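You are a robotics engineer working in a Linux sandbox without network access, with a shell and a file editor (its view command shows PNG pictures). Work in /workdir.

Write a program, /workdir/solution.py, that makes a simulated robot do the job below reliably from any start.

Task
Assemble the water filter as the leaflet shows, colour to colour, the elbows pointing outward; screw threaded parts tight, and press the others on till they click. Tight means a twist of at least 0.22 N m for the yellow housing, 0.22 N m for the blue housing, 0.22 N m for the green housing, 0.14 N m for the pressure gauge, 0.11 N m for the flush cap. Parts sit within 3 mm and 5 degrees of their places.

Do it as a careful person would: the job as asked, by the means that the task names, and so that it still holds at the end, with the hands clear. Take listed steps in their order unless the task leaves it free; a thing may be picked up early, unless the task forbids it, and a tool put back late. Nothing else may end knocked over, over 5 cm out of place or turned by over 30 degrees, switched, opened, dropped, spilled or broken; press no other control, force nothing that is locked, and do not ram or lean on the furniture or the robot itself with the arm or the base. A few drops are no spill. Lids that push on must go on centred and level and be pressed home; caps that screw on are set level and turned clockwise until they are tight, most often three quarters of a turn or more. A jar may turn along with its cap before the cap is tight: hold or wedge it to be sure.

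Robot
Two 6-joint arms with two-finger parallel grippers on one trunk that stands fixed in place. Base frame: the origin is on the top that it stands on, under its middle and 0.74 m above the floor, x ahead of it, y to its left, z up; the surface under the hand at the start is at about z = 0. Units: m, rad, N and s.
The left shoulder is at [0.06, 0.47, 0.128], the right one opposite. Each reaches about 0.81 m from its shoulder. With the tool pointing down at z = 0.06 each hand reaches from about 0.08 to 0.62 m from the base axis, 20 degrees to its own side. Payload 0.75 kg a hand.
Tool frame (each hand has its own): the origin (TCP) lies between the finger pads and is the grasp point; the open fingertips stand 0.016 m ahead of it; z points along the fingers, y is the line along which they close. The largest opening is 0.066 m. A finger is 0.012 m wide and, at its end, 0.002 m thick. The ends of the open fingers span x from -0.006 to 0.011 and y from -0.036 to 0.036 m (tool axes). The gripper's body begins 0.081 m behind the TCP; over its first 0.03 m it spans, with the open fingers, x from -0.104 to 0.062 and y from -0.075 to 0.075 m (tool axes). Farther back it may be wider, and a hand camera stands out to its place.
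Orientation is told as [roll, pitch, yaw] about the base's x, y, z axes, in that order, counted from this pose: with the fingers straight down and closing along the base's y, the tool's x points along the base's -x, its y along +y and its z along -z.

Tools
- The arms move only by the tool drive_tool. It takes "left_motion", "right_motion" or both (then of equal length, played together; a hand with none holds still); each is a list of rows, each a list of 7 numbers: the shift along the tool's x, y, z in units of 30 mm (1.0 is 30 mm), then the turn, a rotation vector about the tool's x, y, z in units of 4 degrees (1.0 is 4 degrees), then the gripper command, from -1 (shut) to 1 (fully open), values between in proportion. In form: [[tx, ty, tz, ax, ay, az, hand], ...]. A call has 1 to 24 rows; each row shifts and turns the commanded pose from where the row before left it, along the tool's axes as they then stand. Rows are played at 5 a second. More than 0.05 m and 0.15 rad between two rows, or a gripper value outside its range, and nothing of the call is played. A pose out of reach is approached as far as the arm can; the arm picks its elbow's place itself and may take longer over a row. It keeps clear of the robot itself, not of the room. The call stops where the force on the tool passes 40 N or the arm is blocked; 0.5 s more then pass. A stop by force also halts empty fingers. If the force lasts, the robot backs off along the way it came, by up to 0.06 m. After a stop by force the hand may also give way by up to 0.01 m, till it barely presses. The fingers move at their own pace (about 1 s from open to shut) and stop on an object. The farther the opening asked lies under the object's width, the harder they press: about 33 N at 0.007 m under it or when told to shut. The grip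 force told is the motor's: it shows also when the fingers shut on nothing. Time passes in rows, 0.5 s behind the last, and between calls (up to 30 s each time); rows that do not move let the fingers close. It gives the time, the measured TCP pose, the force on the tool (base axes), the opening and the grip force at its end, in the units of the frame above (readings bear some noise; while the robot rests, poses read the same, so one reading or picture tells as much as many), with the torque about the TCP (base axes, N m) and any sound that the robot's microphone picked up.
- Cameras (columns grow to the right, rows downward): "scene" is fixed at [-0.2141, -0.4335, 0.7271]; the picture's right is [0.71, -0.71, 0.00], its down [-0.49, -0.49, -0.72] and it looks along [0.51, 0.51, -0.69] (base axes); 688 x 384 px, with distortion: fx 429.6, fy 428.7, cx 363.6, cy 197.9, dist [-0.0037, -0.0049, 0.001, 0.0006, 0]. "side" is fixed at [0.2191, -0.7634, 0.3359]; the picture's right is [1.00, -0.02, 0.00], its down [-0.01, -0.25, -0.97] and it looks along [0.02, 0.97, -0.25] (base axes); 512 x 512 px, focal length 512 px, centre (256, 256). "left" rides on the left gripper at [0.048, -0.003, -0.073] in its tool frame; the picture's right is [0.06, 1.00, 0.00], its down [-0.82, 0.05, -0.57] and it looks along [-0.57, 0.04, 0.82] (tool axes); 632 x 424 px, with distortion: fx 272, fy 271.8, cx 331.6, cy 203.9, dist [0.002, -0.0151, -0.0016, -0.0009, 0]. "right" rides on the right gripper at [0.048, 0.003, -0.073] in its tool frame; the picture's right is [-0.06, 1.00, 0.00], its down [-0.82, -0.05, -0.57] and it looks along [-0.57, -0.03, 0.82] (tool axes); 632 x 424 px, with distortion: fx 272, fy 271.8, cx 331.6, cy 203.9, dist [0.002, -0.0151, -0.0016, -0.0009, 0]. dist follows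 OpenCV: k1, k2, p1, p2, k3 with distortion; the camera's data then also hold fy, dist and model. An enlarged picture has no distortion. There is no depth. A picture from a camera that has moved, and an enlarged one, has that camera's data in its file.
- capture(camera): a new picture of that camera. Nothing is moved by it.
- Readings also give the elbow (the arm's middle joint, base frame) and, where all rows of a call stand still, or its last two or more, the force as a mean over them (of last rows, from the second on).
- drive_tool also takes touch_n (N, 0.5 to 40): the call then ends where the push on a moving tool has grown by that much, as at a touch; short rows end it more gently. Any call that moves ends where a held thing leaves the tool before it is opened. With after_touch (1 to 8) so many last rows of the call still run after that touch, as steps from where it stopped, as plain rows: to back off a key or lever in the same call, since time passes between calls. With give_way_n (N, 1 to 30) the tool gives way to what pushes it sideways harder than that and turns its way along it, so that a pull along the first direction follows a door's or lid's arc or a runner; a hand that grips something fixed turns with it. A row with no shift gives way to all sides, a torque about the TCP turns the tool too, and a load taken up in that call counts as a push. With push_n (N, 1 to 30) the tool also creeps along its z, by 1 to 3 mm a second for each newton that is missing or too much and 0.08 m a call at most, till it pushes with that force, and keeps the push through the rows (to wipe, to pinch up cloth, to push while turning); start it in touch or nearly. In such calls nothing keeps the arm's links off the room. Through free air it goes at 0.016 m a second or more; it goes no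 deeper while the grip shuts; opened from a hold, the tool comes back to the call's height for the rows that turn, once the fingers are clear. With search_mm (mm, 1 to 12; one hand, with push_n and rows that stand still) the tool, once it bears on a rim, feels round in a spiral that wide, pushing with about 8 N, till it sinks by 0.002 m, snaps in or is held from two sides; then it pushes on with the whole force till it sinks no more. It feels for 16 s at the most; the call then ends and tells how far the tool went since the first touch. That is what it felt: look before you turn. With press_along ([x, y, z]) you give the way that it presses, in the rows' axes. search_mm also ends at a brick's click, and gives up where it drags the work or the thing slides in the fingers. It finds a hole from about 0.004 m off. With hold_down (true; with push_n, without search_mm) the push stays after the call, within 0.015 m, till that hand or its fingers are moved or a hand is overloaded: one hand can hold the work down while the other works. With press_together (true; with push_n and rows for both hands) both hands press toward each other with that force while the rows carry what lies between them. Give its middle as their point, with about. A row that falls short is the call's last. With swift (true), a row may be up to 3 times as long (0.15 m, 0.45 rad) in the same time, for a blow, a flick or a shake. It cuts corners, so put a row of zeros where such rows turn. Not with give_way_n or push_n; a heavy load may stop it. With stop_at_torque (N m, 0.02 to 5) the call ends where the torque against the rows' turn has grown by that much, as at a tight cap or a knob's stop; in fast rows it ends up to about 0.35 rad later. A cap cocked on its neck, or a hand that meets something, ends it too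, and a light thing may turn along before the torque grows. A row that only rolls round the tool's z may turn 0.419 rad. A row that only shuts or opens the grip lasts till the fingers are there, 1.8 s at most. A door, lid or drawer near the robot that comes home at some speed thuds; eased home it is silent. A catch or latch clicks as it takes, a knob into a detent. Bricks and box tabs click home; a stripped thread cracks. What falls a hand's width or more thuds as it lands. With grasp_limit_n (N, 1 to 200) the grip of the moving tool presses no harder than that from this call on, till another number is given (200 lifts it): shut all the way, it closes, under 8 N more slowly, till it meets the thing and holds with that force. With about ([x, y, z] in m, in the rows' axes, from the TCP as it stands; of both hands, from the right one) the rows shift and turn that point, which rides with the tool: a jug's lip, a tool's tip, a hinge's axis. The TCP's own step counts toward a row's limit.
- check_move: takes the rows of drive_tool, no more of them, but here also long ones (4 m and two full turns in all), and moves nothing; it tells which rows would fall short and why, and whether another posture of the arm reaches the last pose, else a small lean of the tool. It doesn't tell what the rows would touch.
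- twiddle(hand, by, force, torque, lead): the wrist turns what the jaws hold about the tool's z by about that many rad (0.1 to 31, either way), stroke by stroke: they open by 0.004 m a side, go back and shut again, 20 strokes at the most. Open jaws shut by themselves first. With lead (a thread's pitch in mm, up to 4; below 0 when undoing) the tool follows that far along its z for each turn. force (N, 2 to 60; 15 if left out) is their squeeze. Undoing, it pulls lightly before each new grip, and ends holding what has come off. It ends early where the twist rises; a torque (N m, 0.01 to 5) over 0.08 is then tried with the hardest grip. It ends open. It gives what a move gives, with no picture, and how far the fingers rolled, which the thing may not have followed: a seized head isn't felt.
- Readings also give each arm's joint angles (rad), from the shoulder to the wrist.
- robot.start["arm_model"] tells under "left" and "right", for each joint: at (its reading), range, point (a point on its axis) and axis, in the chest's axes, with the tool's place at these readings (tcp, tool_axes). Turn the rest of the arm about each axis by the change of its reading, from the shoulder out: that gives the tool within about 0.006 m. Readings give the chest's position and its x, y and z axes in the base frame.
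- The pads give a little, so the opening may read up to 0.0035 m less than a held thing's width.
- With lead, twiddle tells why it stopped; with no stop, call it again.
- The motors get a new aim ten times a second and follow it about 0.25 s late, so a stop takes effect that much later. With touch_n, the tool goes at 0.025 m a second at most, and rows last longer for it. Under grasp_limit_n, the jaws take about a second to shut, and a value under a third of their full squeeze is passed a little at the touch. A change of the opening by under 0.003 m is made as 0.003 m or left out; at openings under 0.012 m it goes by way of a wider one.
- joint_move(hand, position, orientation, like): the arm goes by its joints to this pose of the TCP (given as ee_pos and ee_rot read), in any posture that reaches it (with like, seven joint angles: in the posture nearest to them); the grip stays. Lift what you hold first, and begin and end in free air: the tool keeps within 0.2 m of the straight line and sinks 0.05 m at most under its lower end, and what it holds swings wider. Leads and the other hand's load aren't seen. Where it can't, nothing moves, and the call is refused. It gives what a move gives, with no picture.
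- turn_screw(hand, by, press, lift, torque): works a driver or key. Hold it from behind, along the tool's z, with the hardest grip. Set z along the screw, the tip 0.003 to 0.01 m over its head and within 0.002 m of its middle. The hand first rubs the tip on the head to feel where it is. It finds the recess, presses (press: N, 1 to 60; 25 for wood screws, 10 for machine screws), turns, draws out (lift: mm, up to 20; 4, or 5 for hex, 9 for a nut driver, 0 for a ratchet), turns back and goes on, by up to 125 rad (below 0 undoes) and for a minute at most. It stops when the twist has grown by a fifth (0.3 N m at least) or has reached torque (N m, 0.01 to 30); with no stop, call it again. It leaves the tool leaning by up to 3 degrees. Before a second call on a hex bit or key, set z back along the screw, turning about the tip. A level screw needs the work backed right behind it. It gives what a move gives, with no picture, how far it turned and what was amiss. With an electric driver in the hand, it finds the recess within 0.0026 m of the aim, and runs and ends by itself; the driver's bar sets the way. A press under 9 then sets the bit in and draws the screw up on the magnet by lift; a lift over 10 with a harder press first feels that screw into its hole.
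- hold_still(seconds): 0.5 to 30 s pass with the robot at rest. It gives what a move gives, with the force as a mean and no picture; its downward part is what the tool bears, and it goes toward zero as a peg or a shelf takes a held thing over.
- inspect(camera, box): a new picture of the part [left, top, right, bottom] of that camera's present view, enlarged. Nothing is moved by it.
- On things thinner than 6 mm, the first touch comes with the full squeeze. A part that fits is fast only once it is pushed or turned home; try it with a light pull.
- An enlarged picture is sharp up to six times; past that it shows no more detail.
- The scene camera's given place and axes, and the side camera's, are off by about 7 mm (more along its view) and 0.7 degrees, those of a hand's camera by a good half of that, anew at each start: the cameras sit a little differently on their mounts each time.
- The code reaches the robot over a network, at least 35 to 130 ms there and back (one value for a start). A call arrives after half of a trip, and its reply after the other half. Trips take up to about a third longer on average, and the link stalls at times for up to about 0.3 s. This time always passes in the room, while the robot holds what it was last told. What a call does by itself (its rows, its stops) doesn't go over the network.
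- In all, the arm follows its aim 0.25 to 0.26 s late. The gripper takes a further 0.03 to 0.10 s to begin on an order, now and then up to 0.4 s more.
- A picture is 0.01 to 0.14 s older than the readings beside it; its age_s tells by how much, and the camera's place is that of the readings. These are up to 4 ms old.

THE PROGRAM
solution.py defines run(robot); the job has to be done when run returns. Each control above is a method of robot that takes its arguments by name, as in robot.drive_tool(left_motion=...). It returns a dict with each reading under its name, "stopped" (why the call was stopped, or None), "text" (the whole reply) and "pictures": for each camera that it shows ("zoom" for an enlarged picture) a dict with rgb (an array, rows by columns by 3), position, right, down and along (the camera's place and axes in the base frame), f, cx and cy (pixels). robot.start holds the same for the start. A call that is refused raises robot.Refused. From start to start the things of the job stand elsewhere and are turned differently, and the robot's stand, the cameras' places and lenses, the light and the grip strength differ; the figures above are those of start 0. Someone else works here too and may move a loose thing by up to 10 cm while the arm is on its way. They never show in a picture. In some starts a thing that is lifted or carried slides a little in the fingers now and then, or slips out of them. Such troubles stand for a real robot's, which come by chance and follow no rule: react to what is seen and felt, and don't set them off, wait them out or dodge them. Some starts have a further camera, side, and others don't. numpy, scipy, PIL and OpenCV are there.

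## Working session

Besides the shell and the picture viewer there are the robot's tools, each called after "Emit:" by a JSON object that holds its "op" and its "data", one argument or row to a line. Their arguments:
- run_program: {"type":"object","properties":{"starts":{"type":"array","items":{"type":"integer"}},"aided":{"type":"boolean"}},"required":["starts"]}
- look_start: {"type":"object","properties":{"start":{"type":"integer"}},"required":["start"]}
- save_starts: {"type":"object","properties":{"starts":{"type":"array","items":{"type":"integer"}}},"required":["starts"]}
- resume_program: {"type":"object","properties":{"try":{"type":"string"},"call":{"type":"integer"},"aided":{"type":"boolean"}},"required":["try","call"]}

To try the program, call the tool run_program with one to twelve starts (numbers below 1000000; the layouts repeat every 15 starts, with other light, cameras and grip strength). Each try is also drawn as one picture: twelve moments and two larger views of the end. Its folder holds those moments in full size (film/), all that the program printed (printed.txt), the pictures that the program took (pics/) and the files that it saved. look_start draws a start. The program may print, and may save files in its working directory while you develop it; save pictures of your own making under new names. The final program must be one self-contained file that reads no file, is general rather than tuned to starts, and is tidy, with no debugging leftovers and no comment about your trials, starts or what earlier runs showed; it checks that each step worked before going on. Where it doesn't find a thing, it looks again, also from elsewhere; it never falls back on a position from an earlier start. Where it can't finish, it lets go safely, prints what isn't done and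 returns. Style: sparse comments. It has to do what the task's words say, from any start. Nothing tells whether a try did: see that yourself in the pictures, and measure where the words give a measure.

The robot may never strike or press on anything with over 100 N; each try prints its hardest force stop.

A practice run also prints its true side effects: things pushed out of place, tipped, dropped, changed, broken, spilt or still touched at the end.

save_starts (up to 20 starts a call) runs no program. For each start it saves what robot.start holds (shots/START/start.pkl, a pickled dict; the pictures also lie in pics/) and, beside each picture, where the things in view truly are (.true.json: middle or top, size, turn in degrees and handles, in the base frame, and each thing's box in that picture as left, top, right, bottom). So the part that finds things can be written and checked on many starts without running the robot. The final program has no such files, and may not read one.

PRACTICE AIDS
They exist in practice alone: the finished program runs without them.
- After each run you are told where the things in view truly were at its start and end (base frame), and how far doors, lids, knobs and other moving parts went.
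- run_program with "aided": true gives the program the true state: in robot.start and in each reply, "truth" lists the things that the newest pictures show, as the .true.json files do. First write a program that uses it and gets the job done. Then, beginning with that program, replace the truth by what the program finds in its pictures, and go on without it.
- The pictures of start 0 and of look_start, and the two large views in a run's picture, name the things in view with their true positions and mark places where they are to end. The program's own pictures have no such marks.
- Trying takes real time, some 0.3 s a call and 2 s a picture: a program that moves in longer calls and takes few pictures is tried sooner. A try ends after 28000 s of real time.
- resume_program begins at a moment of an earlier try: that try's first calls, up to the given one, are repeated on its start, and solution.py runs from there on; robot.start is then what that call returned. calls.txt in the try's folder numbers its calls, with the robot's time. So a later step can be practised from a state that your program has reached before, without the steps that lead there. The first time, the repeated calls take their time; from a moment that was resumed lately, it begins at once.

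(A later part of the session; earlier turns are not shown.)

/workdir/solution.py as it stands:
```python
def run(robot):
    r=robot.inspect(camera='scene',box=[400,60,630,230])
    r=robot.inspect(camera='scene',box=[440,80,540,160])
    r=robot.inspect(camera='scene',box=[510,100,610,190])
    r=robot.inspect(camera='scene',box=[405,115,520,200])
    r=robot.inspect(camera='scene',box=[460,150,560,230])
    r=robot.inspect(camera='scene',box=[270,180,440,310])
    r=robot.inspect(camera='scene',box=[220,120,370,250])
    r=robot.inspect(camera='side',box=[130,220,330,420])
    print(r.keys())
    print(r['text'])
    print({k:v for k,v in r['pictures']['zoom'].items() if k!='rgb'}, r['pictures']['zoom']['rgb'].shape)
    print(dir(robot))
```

Emit:
{"op": "run_program", "data": {
  "starts": [1],
  "aided": true
}}

```text
start 1: the program ran to its end; ended at 0 s after 8 calls; force stops 0; side effects: none; picture: runs/002_start1/film.png
truly, at the start (base frame, m): seal ring middle [0.421, 0.106, 0.029], turned -91.0 degrees; seal ring middle [0.42, 0.018, 0.029], turned -91.0 degrees; seal ring middle [0.418, -0.07, 0.029], turned -91.0 degrees; yellow cartridge middle [0.438, 0.328, 0.05], turned -97.0 degrees; yellow housing middle [0.426, -0.273, 0.063], turned -107.0 degrees; vent cap middle [0.155, -0.08, 0.009], turned -75.0 degrees; blue cartridge middle [0.344, 0.391, 0.05], turned -95.0 degrees; blue housing middle [0.437, -0.164, 0.063], turned -84.0 degrees; vent cap middle [0.148, -0.19, 0.009], turned -118.0 degrees; green cartridge middle [0.448, 0.265, 0.05], turned -92.0 degrees; green housing middle [0.318, -0.204, 0.063], turned -99.0 degrees; vent cap middle [0.189, -0.236, 0.009], turned -116.0 degrees; orange elbow middle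 [0.354, 0.271, 0.019], turned 154.0 degrees; teal elbow middle [0.318, 0.33, 0.019], turned -18.0 degrees; tap grip middle [0.153, 0.207, 0.015], turned -31.0 degrees; pressure gauge middle [0.202, 0.346, 0.016], turned -88.0 degrees
truly, at the end (base frame, m): seal ring middle [0.421, 0.106, 0.029], turned -91.0 degrees; seal ring middle [0.42, 0.018, 0.029], turned -91.0 degrees; seal ring middle [0.418, -0.07, 0.029], turned -91.0 degrees; yellow cartridge middle [0.438, 0.328, 0.05], turned -97.0 degrees; yellow housing middle [0.426, -0.273, 0.063], turned -107.0 degrees; vent cap middle [0.155, -0.08, 0.009], turned -75.0 degrees; blue cartridge middle [0.344, 0.391, 0.05], turned -95.0 degrees; blue housing middle [0.437, -0.164, 0.063], turned -84.0 degrees; vent cap middle [0.148, -0.19, 0.009], turned -118.0 degrees; green cartridge middle [0.448, 0.265, 0.05], turned -92.0 degrees; green housing middle [0.318, -0.204, 0.063], turned -99.0 degrees; vent cap middle [0.189, -0.236, 0.009], turned -116.0 degrees; orange elbow middle [0.354, 0.271, 0.019], turned 154.0 degrees; teal elbow middle [0.318, 0.33, 0.019], turned -18.0 degrees; tap grip middle [0.153, 0.207, 0.015], turned -31.0 degrees; pressure gauge middle [0.202, 0.346, 0.016], turned -88.0 degrees
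dict_keys(['stopped', 'text', '2.56 times; it has an f, cx and cy of its own', 'truth', 'pictures'])
2.56 times; it has an f, cx and cy of its own
{'position': array([-0.1606,  1.0882,  0.5254]), 'right': array([-0.9093, -0.4162,  0.    ]), 'down': array([-0.1497,  0.327 , -0.9331]), 'along': array([ 0.3884, -0.8484, -0.3596]), 'f': 1800.6, 'cx': 322.6, 'cy': 92.2, 'age_s': 0.035} (512, 512, 3)
['Refused', '__class__', '__copy__', '__deepcopy__', '__delattr__', '__dict__', '__dir__', '__doc__', '__eq__', '__firstlineno__', '__format__', '__ge__', '__getattr__', '__getattribute__', '__getstate__', '__gt__', '__hash__', '__init__', '__init_subclass__', '__le__', '__lt__', '__module__', '__ne__', '__new__', '__reduce__', '__reduce_ex__', '__repr__', '__setattr__', '__sizeof__', '__static_attributes__', '__str__', '__subclasshook__', '__weakref__', '_answer', '_n', 'start']
```

```bash
cd /workdir; ls -R runs/002_start1; cat runs/002_start1/calls.txt; python3 - <<'E'
import cv2,numpy as np,glob
fs=sorted(glob.glob('runs/002_start1/pics/*zoom*.png'))
ims=[cv2.imread(f) for f in fs]
print([i.shape for i in ims])
def pad(i,h=700,w=700):
    o=np.zeros((h,w,3),np.uint8); o[:i.shape[0],:i.shape[1]]=i; return o
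g=np.vstack([np.hstack([pad(i,560) for i in ims[1:3]]),np.hstack([pad(i,560) for i in ims[3:5]])])
cv2.imwrite('pics/leaf.png',g)
g=np.hstack([pad(i,600) for i in ims[5:7]])
cv2.imwrite('pics/parts.png',g)
E
```

```text
runs/002_start1:
calls.txt
film
film.png
pics
printed.txt
solution.py

runs/002_start1/film:
00_0s.png
01_0s.png
02_0s.png
03_0s.png
04_0s.png
05_0s.png
06_0s.png
07_0s.png
08_0s.png
09_0s.png
10_0s.png
11_0s.png

runs/002_start1/pics:
000_left.json
000_left.png
000_right.json
000_right.png
000_scene.json
000_scene.png
000_side.json
000_side.png
001_zoom.json
001_zoom.png
002_zoom.json
002_zoom.png
003_zoom.json
003_zoom.png
004_zoom.json
004_zoom.png
005_zoom.json
005_zoom.png
006_zoom.json
006_zoom.png
007_zoom.json
007_zoom.png
008_zoom.json
008_zoom.png
1 0.1 s inspect
2 0.1 s inspect
3 0.2 s inspect
4 0.2 s inspect
5 0.3 s inspect
6 0.3 s inspect
7 0.4 s inspect
8 0.4 s inspect
[(382, 688, 3), (382, 688, 3), (382, 688, 3), (382, 688, 3), (382, 688, 3), (382, 688, 3), (382, 688, 3), (512, 512, 3)]
```

View /workdir/pics/leaf.png

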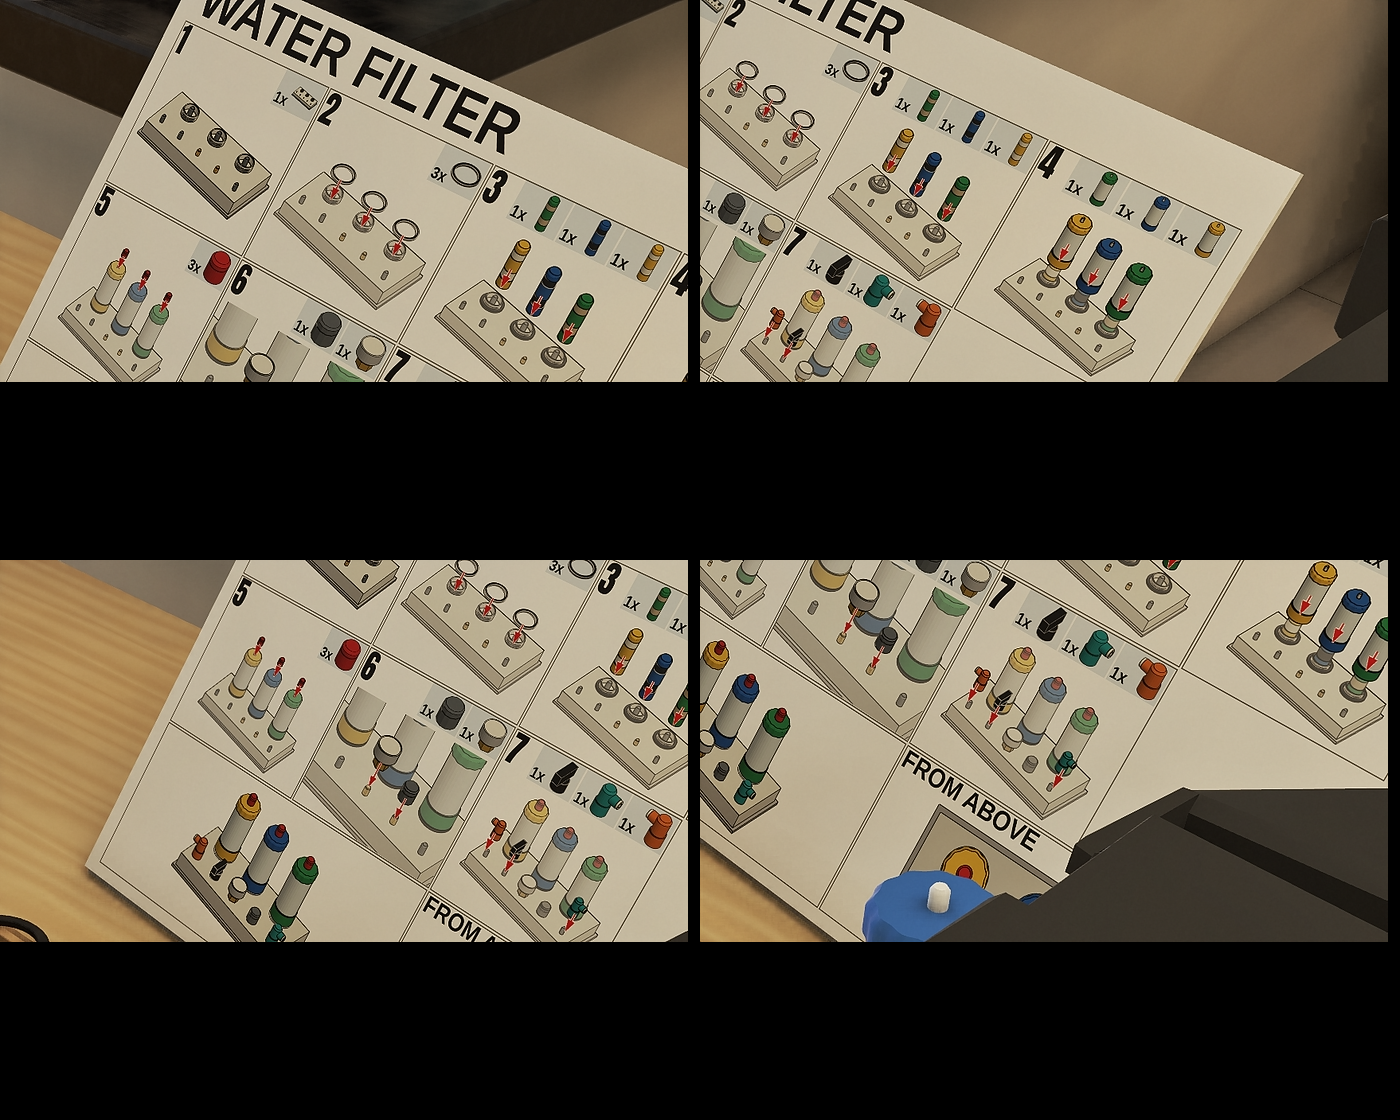

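View /workdir/pics/parts.png

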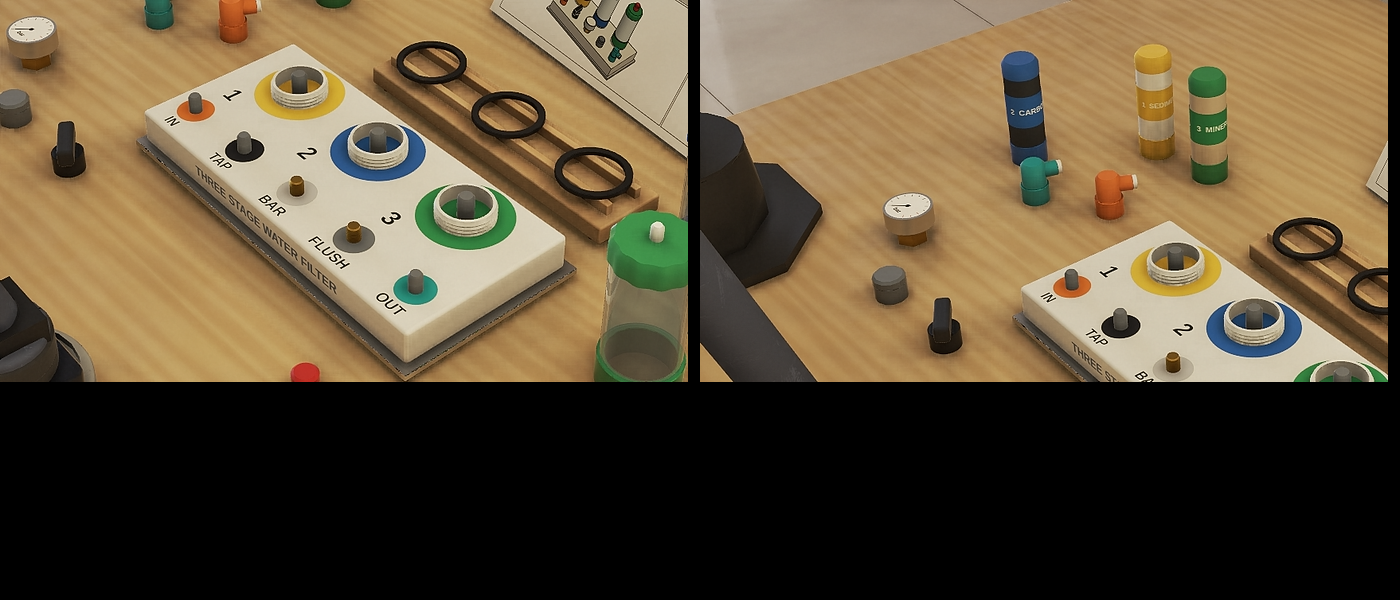

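View /workdir/runs/002_start1/film.png

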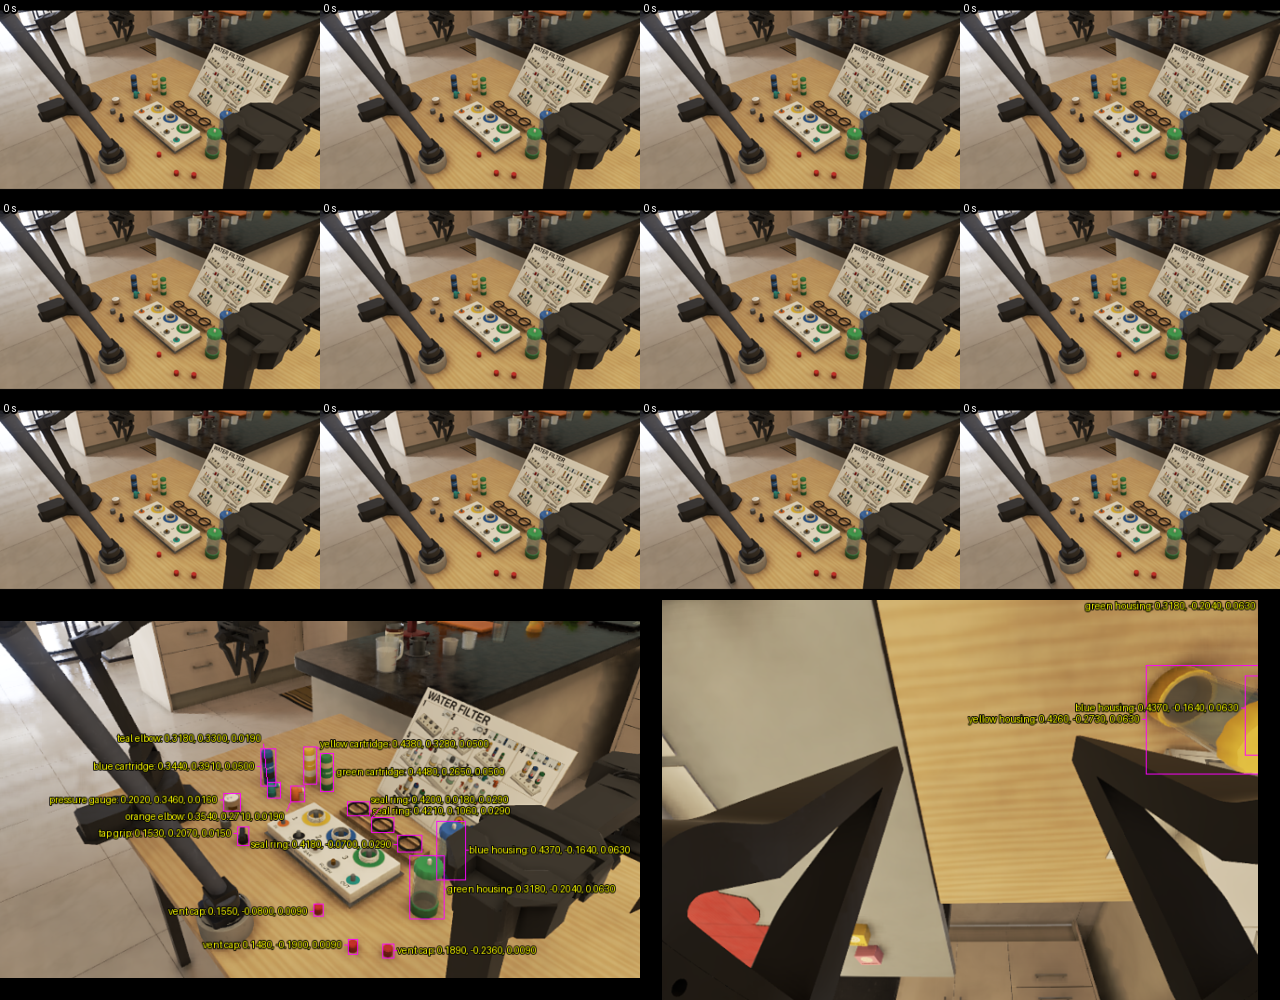

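```bash
mkdir -p /workdir/dev; cd /workdir; cat > dev/base0.py <<'E'
import numpy as np, pickle, time
from scipy.spatial.transform import Rotation as Rot
R0=np.diag([-1.,1.,-1.])
def rot(rpy): return Rot.from_euler('xyz',rpy).as_matrix()@R0
def rpy(R): return Rot.from_matrix(R@R0).as_euler('xyz')
LOG=[]
class Arm:
    def __init__(s,robot,h):
        s.r=robot;s.h=h;s.last=robot.start;s.g=1.0
        s.p=np.array(s.last[h+'_ee_pos']);s.R=rot(s.last[h+'_ee_rot'])
    def pose(s): return np.array(s.last[s.h+'_ee_pos']),rot(s.last[s.h+'_ee_rot'])
    def rows(s,p,R,step=0.03,ang=0.12):
        rv=Rot.from_matrix(s.R.T@R).as_rotvec()
        n=int(max(1,np.ceil(np.linalg.norm(p-s.p)/step),np.ceil(np.linalg.norm(rv)/ang)))
        out=[];Rc=s.R.copy()
        for i in range(n):
            out.append(list(Rc.T@(p-s.p)/n/0.03)+list(np.degrees(rv/n)/4)+[s.g])
            Rc=Rc@Rot.from_rotvec(rv/n).as_matrix()
        return [[float(x) for x in r] for r in out]
    def drive(s,rows,**k):
        t=time.time()
        s.last=r=s.r.drive_tool(**{s.h+'_motion':rows},**k)
        s.dt=time.time()-t
        return r
    def go(s,p,R=None,**k):
        p=np.array(p,float);R=s.R if R is None else R
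        rows=s.rows(p,R)
        for i in range(0,len(rows),24): r=s.drive(rows[i:i+24],**k)
        s.p,s.R=p,R
        s.show()
        return r
    def show(s,tag=''):
        q,Q=s.pose();r=s.last
        print(tag,s.h,'t',r['t'],'cmd',s.p.round(4),'err mm',((q-s.p)*1000).round(1),'deg',np.degrees(Rot.from_matrix(Q@s.R.T).as_rotvec()).round(2),'F',r[s.h+'_ft_force'],'stop',r['stopped'],'real %.1f'%s.dt,list(r.get('pictures',{})))
E
cat dev/base0.py > solution.py; cat >> solution.py <<'E'
def run(robot):
    L=Arm(robot,'left');Rr=Arm(robot,'right')
    r=L.go([0.25,0.2,0.25],rot([0,0,0]))
    print(r['text']);print(r.keys())
    L.drive([[0,0,0,0,0,0,1]]);L.show('zero')
    L.drive([[0,0,0,0,0,0,1]]);L.show('zero')
    L.go([0.25,0.05,0.2],rot([0,0.0,0]))
    t=time.time();c=robot.capture(camera='left');print('cap',time.time()-t,c.keys(),c['text'])
    L.go([0.27,0.02,0.15],rot([0,0.2,0]))
    robot.capture(camera='left')
    robot.inspect(camera='left',box=[120,20,540,300])
    robot.capture(camera='scene');robot.capture(camera='side')
    for i in range(6):
        L.go(L.p+[0.001,0,0])
    for i in range(6):
        L.go(L.p+[-0.001,0,0])
    for i in range(6):
        L.go(L.p+[0,0,0.001])
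    for i in range(6):
        L.go(L.p+[0,0,-0.001])
    print(robot.check_move(left_motion=[[0,-3,0,0,0,0,1]]))
    print(robot.hold_still(seconds=1)['text'])
E
```

```text
(no output)
```

Emit:
{"op": "run_program", "data": {
  "starts": [1]
}}

```text
start 1: the program ran to its end; ended at 26 s after 36 calls; force stops 0; side effects: none; picture: runs/003_start1/film.png
truly, at the start (base frame, m): seal ring middle [0.421, 0.106, 0.029], turned -91.0 degrees; seal ring middle [0.42, 0.018, 0.029], turned -91.0 degrees; seal ring middle [0.418, -0.07, 0.029], turned -91.0 degrees; yellow cartridge middle [0.438, 0.328, 0.05], turned -97.0 degrees; yellow housing middle [0.426, -0.273, 0.063], turned -107.0 degrees; vent cap middle [0.155, -0.08, 0.009], turned -75.0 degrees; blue cartridge middle [0.344, 0.391, 0.05], turned -95.0 degrees; blue housing middle [0.437, -0.164, 0.063], turned -84.0 degrees; vent cap middle [0.148, -0.19, 0.009], turned -118.0 degrees; green cartridge middle [0.448, 0.265, 0.05], turned -92.0 degrees; green housing middle [0.318, -0.204, 0.063], turned -99.0 degrees; vent cap middle [0.189, -0.236, 0.009], turned -116.0 degrees; orange elbow middle [0.354, 0.271, 0.019], turned 154.0 degrees; teal elbow middle [0.318, 0.33, 0.019], turned -18.0 degrees; tap grip middle [0.153, 0.207, 0.015], turned -31.0 degrees; pressure gauge middle [0.202, 0.346, 0.016], turned -88.0 degrees
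truly, at the end (base frame, m): seal ring middle [0.421, 0.106, 0.029], turned -91.0 degrees; seal ring middle [0.42, 0.018, 0.029], turned -91.0 degrees; seal ring middle [0.418, -0.07, 0.029], turned -91.0 degrees; yellow cartridge middle [0.438, 0.328, 0.05], turned -97.0 degrees; yellow housing middle [0.426, -0.273, 0.063], turned -107.0 degrees; vent cap middle [0.155, -0.08, 0.009], turned -75.0 degrees; blue cartridge middle [0.344, 0.391, 0.05], turned -95.0 degrees; blue housing middle [0.437, -0.164, 0.063], turned -84.0 degrees; vent cap middle [0.148, -0.19, 0.009], turned -118.0 degrees; green cartridge middle [0.448, 0.265, 0.05], turned -92.0 degrees; green housing middle [0.318, -0.204, 0.063], turned -99.0 degrees; vent cap middle [0.189, -0.236, 0.009], turned -116.0 degrees; orange elbow middle [0.354, 0.271, 0.019], turned 154.0 degrees; teal elbow middle [0.318, 0.33, 0.019], turned -18.0 degrees; tap grip middle [0.153, 0.207, 0.015], turned -31.0 degrees; pressure gauge middle [0.202, 0.346, 0.016], turned -88.0 degrees
  0.02  0.153] err mm [ 2.7  0.8 -6.6] deg [ 0.9  -0.17  0.11] F [-1.2, 3.5, -3.4] stop None real 1.0 []
 left t 18.7 cmd [0.27  0.02  0.154] err mm [ 2.6  0.7 -7.6] deg [ 0.9  -0.17  0.11] F [-1.7, 2.8, -2.1] stop None real 0.6 []
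 left t 19.4 cmd [0.27  0.02  0.155] err mm [ 1.9  1.3 -8.5] deg [ 1.07 -0.05  0.07] F [-2.9, 5.8, -4.2] stop None real 0.6 []
 left t 20.2 cmd [0.27  0.02  0.156] err mm [ 2.   1.2 -9. ] deg [ 1.07 -0.05  0.07] F [-3.0, 5.4, -3.6] stop None real 0.6 []
 left t 21.0 cmd [0.27  0.02  0.155] err mm [ 1.8  0.9 -7.2] deg [ 1.07 -0.05  0.07] F [-3.2, 5.3, -3.3] stop None real 0.6 []
 left t 21.7 cmd [0.27  0.02  0.154] err mm [ 1.8  0.9 -6.2] deg [ 1.07 -0.05  0.07] F [-0.4, 2.9, -2.2] stop None real 0.6 []
 left t 22.5 cmd [0.27  0.02  0.153] err mm [ 1.9  0.8 -5.2] deg [ 1.07 -0.05  0.07] F [3.1, -4.5, 1.8] stop None real 0.6 []
 left t 23.2 cmd [0.27  0.02  0.152] err mm [ 2.3  0.5 -4.3] deg [ 0.9  -0.17  0.11] F [0.8, -2.3, 0.7] stop None real 1.0 []
 left t 24.0 cmd [0.27  0.02  0.151] err mm [ 2.5  0.2 -3.4] deg [ 0.79 -0.17  0.13] F [2.2, -4.1, 1.4] stop None real 0.6 []
 left t 24.8 cmd [0.27 0.02 0.15] err mm [ 2.4  0.1 -3.6] deg [ 0.79 -0.17  0.13] F [4.7, -7.1, 2.8] stop None real 0.6 []
{'stopped': None, 'text': 'left hand would fall short: row 1 (row 1: the arm is stretched; short by 0.035 m and 0.0 rad; no clear posture reaches the last pose from here; it does with the tool turned by [-0.506, 0.0, 0.105] rad about the base axes)', 'left hand would fall short': 'row 1 (row 1: the arm is stretched; short by 0.035 m and 0.0 rad; no clear posture reaches the last pose from here; it does with the tool turned by [-0.506, 0.0, 0.105] rad about the base axes)', 'pictures': {}}
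t: 26.4
left_ee_pos: [0.2724, 0.0201, 0.1464]
left_ee_rot: [0.014, 0.197, 0.005]
left_ft_force: [4.2, -6.8, 2.7]
left_mean force: [4.24, -7.17, 2.63]
left_torque: [0.28, 0.02, -0.04]
left_opening: 0.0659
left_finger_force: 0.0
left_joint angles: [1.063, 0.597, 0.0, 0.977, 0.168, 1.676, 1.075]
left_elbow: [0.166, 0.28, 0.3429]
right_ee_pos: [0.3951, -0.4698, 0.2032]
right_ee_rot: [-0.002, 0.014, 0.0]
right_ft_force: [-2.1, -0.2, -0.8]
right_mean force: [-2.62, 0.13, -1.76]
right_torque: [-0.03, -0.22, 0.0]
right_opening: 0.0659
right_finger_force: 0.0
right_joint angles: [0.002, -0.066, 0.0, 1.733, -0.002, 1.491, 0.002]
right_elbow: [0.099, -0.47, 0.431]
chest position: [-0.0001, 0.0, 0.1279]
chest axes: [[1.0, 0.0, 0.0], [0.0, 1.0, 0.0], [0.0, 0.0, 1.0]]
```

```bash
cd /workdir/runs/003_start1; head -60 printed.txt | cut -c1-420; ls pics
```

```text
 left t 1.9 cmd [0.25 0.2  0.25] err mm [0.5 0.7 2.9] deg [ 0.   -0.23  0.  ] F [0.8, -1.8, 4.5] stop None real 1.1 []
t: 1.9
left_ee_pos: [0.2505, 0.2007, 0.2529]
left_ee_rot: [0.0, -0.004, 0.0]
left_ft_force: [0.8, -1.8, 4.5]
left_torque: [0.15, 0.17, -0.01]
left_opening: 0.0659
left_finger_force: 0.0
left_joint angles: [0.956, -0.098, 0.0, 1.6, -0.002, 1.637, 0.955]
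left_elbow: [0.0771, 0.445, 0.4319]
right_ee_pos: [0.3951, -0.4698, 0.2032]
right_ee_rot: [-0.002, 0.014, 0.0]
right_ft_force: [-3.4, 1.2, -0.8]
right_torque: [-0.02, -0.22, -0.02]
right_opening: 0.0659
right_finger_force: 0.1
right_joint angles: [0.002, -0.066, 0.0, 1.733, -0.002, 1.491, 0.002]
right_elbow: [0.099, -0.47, 0.431]
left joints allow a turn about the tool's z of: [4.014, -2.094]
chest position: [-0.0001, 0.0, 0.1279]
chest axes: [[1.0, 0.0, 0.0], [0.0, 1.0, 0.0], [0.0, 0.0, 1.0]]
dict_keys(['stopped', 'text', 't', 'left_ee_pos', 'left_ee_rot', 'left_ft_force', 'left_torque', 'left_opening', 'left_finger_force', 'left_joint angles', 'left_elbow', 'right_ee_pos', 'right_ee_rot', 'right_ft_force', 'right_torque', 'right_opening', 'right_finger_force', 'right_joint angles', 'right_elbow', "left joints allow a turn about the tool's z of", 'chest position', 'chest axes', 'pictures'])
zero left t 2.6 cmd [0.25 0.2  0.25] err mm [0.8 0.5 2. ] deg [-0.11 -0.29 -0.  ] F [1.9, -2.1, 3.9] stop None real 0.4 []
zero left t 3.4 cmd [0.25 0.2  0.25] err mm [0.8 0.5 2. ] deg [-0.11 -0.29 -0.  ] F [1.8, -2.1, 3.1] stop None real 0.4 []
 left t 5.1 cmd [0.25 0.05 0.2 ] err mm [ 0.   1.9 -1.9] deg [ 0.29 -0.29 -0.11] F [-3.6, 9.9, -4.5] stop None real 1.0 []
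cap 1.1395509243011475 dict_keys(['stopped', 'text', 'taken', 'pictures']) taken
 left t 6.3 cmd [0.27 0.02 0.15] err mm [ 0.3  2.1 -1.1] deg [ 0.51 -0.57  0.07] F [-5.1, 12.0, -3.2] stop None real 0.7 []
 left t 7.3 cmd [0.271 0.02  0.15 ] err mm [-0.7  0.8 -1.1] deg [ 0.39 -0.46  0.04] F [-6.9, 11.6, -3.0] stop None real 0.4 []
 left t 8.1 cmd [0.272 0.02  0.15 ] err mm [-1.1  1.  -1.4] deg [ 0.39 -0.46  0.04] F [-6.7, 10.9, -3.6] stop None real 0.4 []
 left t 8.8 cmd [0.273 0.02  0.15 ] err mm [-0.6  0.3 -1.4] deg [ 0.39 -0.46  0.04] F [-5.9, 10.9, -3.3] stop None real 0.4 []
 left t 9.6 cmd [0.274 0.02  0.15 ] err mm [-1.2  0.1 -1.4] deg [ 0.39 -0.46  0.04] F [-6.9, 11.4, -3.6] stop None real 0.4 []
 left t 10.4 cmd [0.275 0.02  0.15 ] err mm [-0.1  0.3 -1.7] deg [ 0.51 -0.34  0.01] F [-7.0, 11.8, -3.7] stop None real 0.4 []
 left t 11.1 cmd [0.276 0.02  0.15 ] err mm [-0.8  0.2 -1.4] deg [ 0.51 -0.34  0.01] F [-6.5, 11.6, -3.6] stop None real 0.4 []
 left t 11.9 cmd [0.275 0.02  0.15 ] err mm [ 0.2  0.2 -1.4] deg [ 0.51 -0.34  0.01] F [-7.0, 11.4, -3.8] stop None real 0.4 []
 left t 12.6 cmd [0.274 0.02  0.15 ] err mm [ 1.2  0.2 -1.4] deg [ 0.51 -0.34  0.01] F [-5.2, 10.5, -3.4] stop None real 0.8 []
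 left t 13.4 cmd [0.273 0.02  0.15 ] err mm [ 2.2  0.2 -1.4] deg [ 0.51 -0.34  0.01] F [-0.3, 1.0, 0.0] stop None real 0.5 []
 left t 14.2 cmd [0.272 0.02  0.15 ] err mm [ 3.2  0.2 -1.4] deg [ 0.51 -0.34  0.01] F [1.9, -3.1, 1.5] stop None real 0.5 []
 left t 14.9 cmd [0.271 0.02  0.15 ] err mm [ 2.9  0.1 -2. ] deg [ 0.62 -0.34 -0.01] F [3.9, -5.8, 3.4] stop None real 0.5 []
 left t 15.7 cmd [0.27 0.02 0.15] err mm [ 3.1  0.3 -3.7] deg [ 0.67 -0.29  0.04] F [5.5, -7.3, 2.5] stop None real 0.5 []
 left t 16.4 cmd [0.27  0.02  0.151] err mm [ 3.1  0.3 -4.7] deg [ 0.67 -0.29  0.04] F [1.3, -2.9, 0.6] stop None real 0.6 []
 left t 17.2 cmd [0.27  0.02  0.152] err mm [ 3.1  0.3 -5.7] deg [ 0.67 -0.29  0.04] F [-1.0, 2.0, -1.4] stop None real 0.6 []
 left t 17.9 cmd [0.27  0.02  0.153] err mm [ 2.7  0.8 -6.6] deg [ 0.9  -0.17  0.11] F [-1.2, 3.5, -3.4] stop None real 1.0 []
 left t 18.7 cmd [0.27  0.02  0.154] err mm [ 2.6  0.7 -7.6] deg [ 0.9  -0.17  0.11] F [-1.7, 2.8, -2.1] stop None real 0.6 []
 left t 19.4 cmd [0.27  0.02  0.155] err mm [ 1.9  1.3 -8.5] deg [ 1.07 -0.05  0.07] F [-2.9, 5.8, -4.2] stop None real 0.6 []
 left t 20.2 cmd [0.27  0.02  0.156] err mm [ 2.   1.2 -9. ] deg [ 1.07 -0.05  0.07] F [-3.0, 5.4, -3.6] stop None real 0.6 []
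 left t 21.0 cmd [0.27  0.02  0.155] err mm [ 1.8  0.9 -7.2] deg [ 1.07 -0.05  0.07] F [-3.2, 5.3, -3.3] stop None real 0.6 []
 left t 21.7 cmd [0.27  0.02  0.154] err mm [ 1.8  0.9 -6.2] deg [ 1.07 -0.05  0.07] F [-0.4, 2.9, -2.2] stop None real 0.6 []
 left t 22.5 cmd [0.27  0.02  0.153] err mm [ 1.9  0.8 -5.2] deg [ 1.07 -0.05  0.07] F [3.1, -4.5, 1.8] stop None real 0.6 []
 left t 23.2 cmd [0.27  0.02  0.152] err mm [ 2.3  0.5 -4.3] deg [ 0.9  -0.17  0.11] F [0.8, -2.3, 0.7] stop None real 1.0 []
 left t 24.0 cmd [0.27  0.02  0.151] err mm [ 2.5  0.2 -3.4] deg [ 0.79 -0.17  0.13] F [2.2, -4.1, 1.4] stop None real 0.6 []
 left t 24.8 cmd [0.27 0.02 0.15] err mm [ 2.4  0.1 -3.6] deg [ 0.79 -0.17  0.13] F [4.7, -7.1, 2.8] stop None real 0.6 []
{'stopped': None, 'text': 'left hand would fall short: row 1 (row 1: the arm is stretched; short by 0.035 m and 0.0 rad; no clear posture reaches the last pose from here; it does with the tool turned by [-0.506, 0.0, 0.105] rad about the base axes)', 'left hand would fall short': 'row 1 (row 1: the arm is stretched; short by 0.035 m and 0.0 rad; no clear posture reaches the last pose from here; it does with the tool 
t: 26.4
left_ee_pos: [0.2724, 0.0201, 0.1464]
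left_ee_rot: [0.014, 0.197, 0.005]
left_ft_force: [4.2, -6.8, 2.7]
left_mean force: [4.24, -7.17, 2.63]
left_torque: [0.28, 0.02, -0.04]
left_opening: 0.0659
left_finger_force: 0.0
000_left.json
000_left.png
000_right.json
000_right.png
000_scene.json
000_scene.png
000_side.json
000_side.png
006_left.json
006_left.png
008_left.json
008_left.png
009_zoom.json
009_zoom.png
010_scene.json
010_scene.png
011_side.json
011_side.png
```

```bash
cd /workdir; cat > dev/mont.py <<'E'
import sys,cv2,numpy as np
def mont(files,out,cols=2,scale=1.0,label=True):
    ims=[]
    for f in files:
        i=cv2.imread(f) if isinstance(f,str) else f
        if scale!=1: i=cv2.resize(i,None,fx=scale,fy=scale,interpolation=cv2.INTER_AREA if scale<1 else cv2.INTER_CUBIC)
        if label and isinstance(f,str): cv2.putText(i,f.split('/')[-1][:-4],(3,12),0,0.45,(0,255,255),1)
        ims.append(i)
    h=max(i.shape[0] for i in ims);w=max(i.shape[1] for i in ims)
    rows=(len(ims)+cols-1)//cols
    o=np.zeros((rows*h,cols*w,3),np.uint8)
    for k,i in enumerate(ims): o[k//cols*h:k//cols*h+i.shape[0],k%cols*w:k%cols*w+i.shape[1]]=i
    cv2.imwrite(out,o)
if __name__=='__main__':
    mont(sys.argv[3:],'/workdir/pics/m.png',int(sys.argv[1]),float(sys.argv[2]))
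E
cd runs/003_start1/pics; python3 /workdir/dev/mont.py 2 1 008_left.png 009_zoom.png 010_scene.png 011_side.png
```

```text
(no output)
```

View /workdir/pics/m.png

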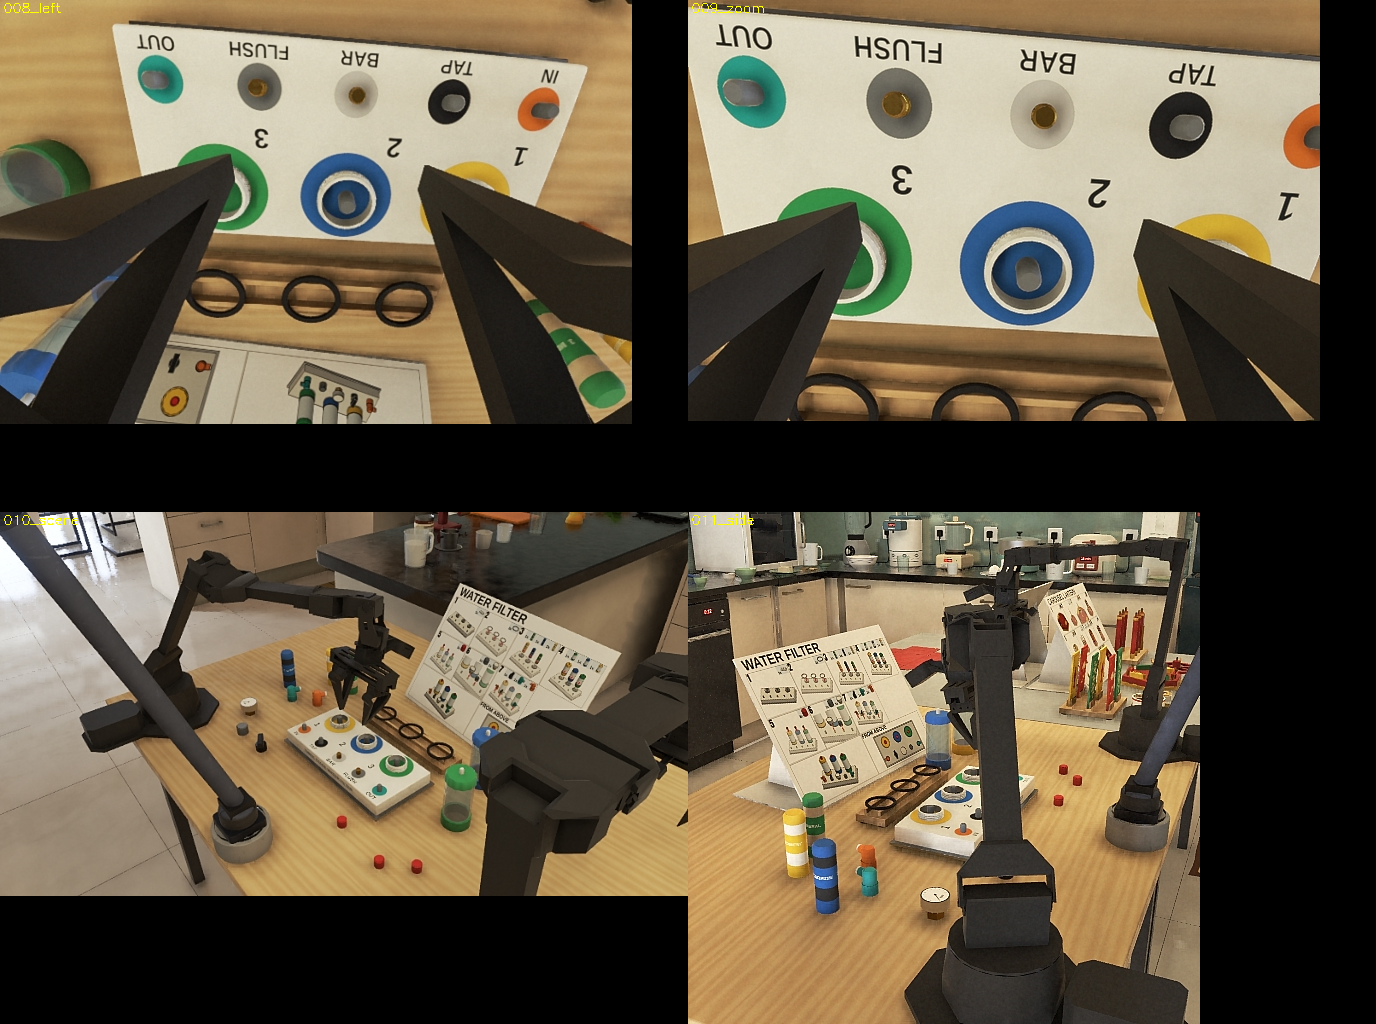

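```bash
cd /workdir; cat >> dev/base0.py <<'E'
def proj(c,P):
    d=np.array(P)-c['position'];z=d@c['along']
    return np.array([c['cx']+c['f']*(d@c['right'])/z,c['cy']+c['f']*(d@c['down'])/z]),z
def zoom_at(robot,cam,P,size,c=None):
    c=c or robot.start['pictures'][cam]
    (u,v),z=proj(c,P);H,W=c['rgb'].shape[:2]
    h=size*c['f']/z/2;w=h*W/H
    u=np.clip(u,w,W-w);v=np.clip(v,h,H-h)
    return robot.inspect(camera=cam,box=[int(max(0,u-w)),int(max(0,v-h)),int(min(W,u+w)),int(min(H,v+h))])
E
cat dev/base0.py > solution.py; cat >> solution.py <<'E'
def run(robot):
    L=Arm(robot,'left');Rr=Arm(robot,'right')
    Rr.go([0.15,-0.25,0.25],rot([0,0,0]))
    L.go([0.3,0.3,0.25],rot([0,0,0]))
    zoom_at(robot,'side',[0.3,0.3,0.33],0.28)
    zoom_at(robot,'side',[0.15,-0.25,0.33],0.28)
    Rr.go([0.15,-0.25,0.25],rot([0,0,np.pi/2]))
    zoom_at(robot,'side',[0.15,-0.25,0.33],0.28)
    Rr.g=-1;Rr.go([0.15,-0.25,0.25],rot([0,0,np.pi/2]));Rr.drive([[0,0,0,0,0,0,-1]]*5)
    zoom_at(robot,'side',[0.15,-0.25,0.33],0.28)
    robot.capture(camera='right')
    zoom_at(robot,'side',[0.28,0.0,0.04],0.2)
    zoom_at(robot,'side',[0.31,-0.21,0.06],0.16)
    zoom_at(robot,'scene',[0.51,-0.05,0.05],0.12)
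    zoom_at(robot,'scene',[0.28,0.0,0.04],0.17)
    zoom_at(robot,'scene',[0.23,0.27,0.02],0.15)
E
```

```text
(no output)
```

Emit:
{"op": "run_program", "data": {
  "starts": [3]
}}

```text
start 3: the program ran to its end; ended at 12 s after 15 calls; force stops 0; side effects: none; picture: runs/004_start3/film.png
truly, at the start (base frame, m): seal ring middle [0.407, 0.071, 0.029], turned -89.0 degrees; seal ring middle [0.409, -0.017, 0.029], turned -89.0 degrees; seal ring middle [0.41, -0.105, 0.029], turned -89.0 degrees; yellow cartridge middle [0.378, 0.265, 0.05], turned -91.0 degrees; yellow housing middle [0.448, -0.307, 0.063], turned -109.0 degrees; vent cap middle [0.196, -0.171, 0.009], turned -98.0 degrees; blue cartridge middle [0.511, 0.38, 0.05], turned -69.0 degrees; blue housing middle [0.409, -0.188, 0.063], turned -98.0 degrees; vent cap middle [0.153, -0.207, 0.009], turned -81.0 degrees; green cartridge middle [0.411, 0.198, 0.05], turned -87.0 degrees; green housing middle [0.309, -0.214, 0.063], turned -106.0 degrees; vent cap middle [0.15, -0.283, 0.009], turned -118.0 degrees; orange elbow middle [0.418, 0.143, 0.019], turned 178.0 degrees; teal elbow middle [0.313, 0.256, 0.019], turned -33.0 degrees; tap grip middle [0.227, 0.265, 0.015], turned 19.0 degrees; pressure gauge middle [0.158, 0.226, 0.016], turned -91.0 degrees
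truly, at the end (base frame, m): seal ring middle [0.407, 0.071, 0.029], turned -89.0 degrees; seal ring middle [0.409, -0.017, 0.029], turned -89.0 degrees; seal ring middle [0.41, -0.105, 0.029], turned -89.0 degrees; yellow cartridge middle [0.378, 0.265, 0.05], turned -91.0 degrees; yellow housing middle [0.448, -0.307, 0.063], turned -109.0 degrees; vent cap middle [0.196, -0.171, 0.009], turned -98.0 degrees; blue cartridge middle [0.511, 0.38, 0.05], turned -69.0 degrees; blue housing middle [0.409, -0.188, 0.063], turned -98.0 degrees; vent cap middle [0.153, -0.207, 0.009], turned -81.0 degrees; green cartridge middle [0.411, 0.198, 0.05], turned -87.0 degrees; green housing middle [0.309, -0.214, 0.063], turned -106.0 degrees; vent cap middle [0.15, -0.283, 0.009], turned -118.0 degrees; orange elbow middle [0.418, 0.143, 0.019], turned 178.0 degrees; teal elbow middle [0.313, 0.256, 0.019], turned -33.0 degrees; tap grip middle [0.227, 0.265, 0.015], turned 19.0 degrees; pressure gauge middle [0.158, 0.226, 0.016], turned -91.0 degrees
 right t 3.0 cmd [ 0.15 -0.25  0.25] err mm [-0.5 -4.7 -3.1] deg [-0.51 -0.57  0.23] F [-1.6, -3.0, -4.2] stop None real 2.1 []
 left t 4.6 cmd [0.3  0.3  0.25] err mm [0. 1. 4.] deg [-0.29 -0.29  0.17] F [0.6, 1.0, 3.4] stop None real 1.3 []
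 right t 8.1 cmd [ 0.15 -0.25  0.25] err mm [-0.7 -0.9 -3.6] deg [-0.92 -0.4  -0.27] F [1.2, 1.1, 1.3] stop None real 2.7 []
 right t 9.8 cmd [ 0.15 -0.25  0.25] err mm [-0.7 -0.9 -3.6] deg [-0.92 -0.4  -0.1 ] F [0.2, 1.2, 0.8] stop None real 1.2 []
```

```bash
cd /workdir/runs/004_start3/pics; ls *.png | tr '\n' ' '; python3 /workdir/dev/mont.py 3 0.9 004_zoom.png 006_zoom.png 009_zoom.png 011_zoom.png 012_zoom.png; cp /workdir/pics/m.png /workdir/pics/m1.png;  python3 /workdir/dev/mont.py 2 1 010_right.png 013_zoom.png 014_zoom.png 015_zoom.png
```

```text
000_left.png 000_right.png 000_scene.png 000_side.png 003_zoom.png 004_zoom.png 007_zoom.png 010_zoom.png 011_right.png 012_zoom.png 013_zoom.png 014_zoom.png 015_zoom.png 016_zoom.png [ WARN:0@0.019] global loadsave.cpp:275 findDecoder imread_('006_zoom.png'): can't open/read file: check file path/integrity
Traceback (most recent call last):
  File "/workdir/dev/mont.py", line 15, in <module>
    mont(sys.argv[3:],'/workdir/pics/m.png',int(sys.argv[1]),float(sys.argv[2]))
    ~~~~^^^^^^^^^^^^^^^^^^^^^^^^^^^^^^^^^^^^^^^^^^^^^^^^^^^^^^^^^^^^^^^^^^^^^^^^
  File "/workdir/dev/mont.py", line 6, in mont
    if scale!=1: i=cv2.resize(i,None,fx=scale,fy=scale,interpolation=cv2.INTER_AREA if scale<1 else cv2.INTER_CUBIC)
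                   ~~~~~~~~~~^^^^^^^^^^^^^^^^^^^^^^^^^^^^^^^^^^^^^^^^^^^^^^^^^^^^^^^^^^^^^^^^^^^^^^^^^^^^^^^^^^^^^^^
cv2.error: OpenCV(4.12.0) /io/opencv/modules/imgproc/src/resize.cpp:4208: error: (-215:Assertion failed) !ssize.empty() in function 'resize'

[ WARN:0@0.006] global loadsave.cpp:275 findDecoder imread_('010_right.png'): can't open/read file: check file path/integrity
Traceback (most recent call last):
  File "/workdir/dev/mont.py", line 15, in <module>
    mont(sys.argv[3:],'/workdir/pics/m.png',int(sys.argv[1]),float(sys.argv[2]))
    ~~~~^^^^^^^^^^^^^^^^^^^^^^^^^^^^^^^^^^^^^^^^^^^^^^^^^^^^^^^^^^^^^^^^^^^^^^^^
  File "/workdir/dev/mont.py", line 9, in mont
    h=max(i.shape[0] for i in ims);w=max(i.shape[1] for i in ims)
  File "/workdir/dev/mont.py", line 9, in <genexpr>
    h=max(i.shape[0] for i in ims);w=max(i.shape[1] for i in ims)
          ^^^^^^^
AttributeError: 'NoneType' object has no attribute 'shape'
```

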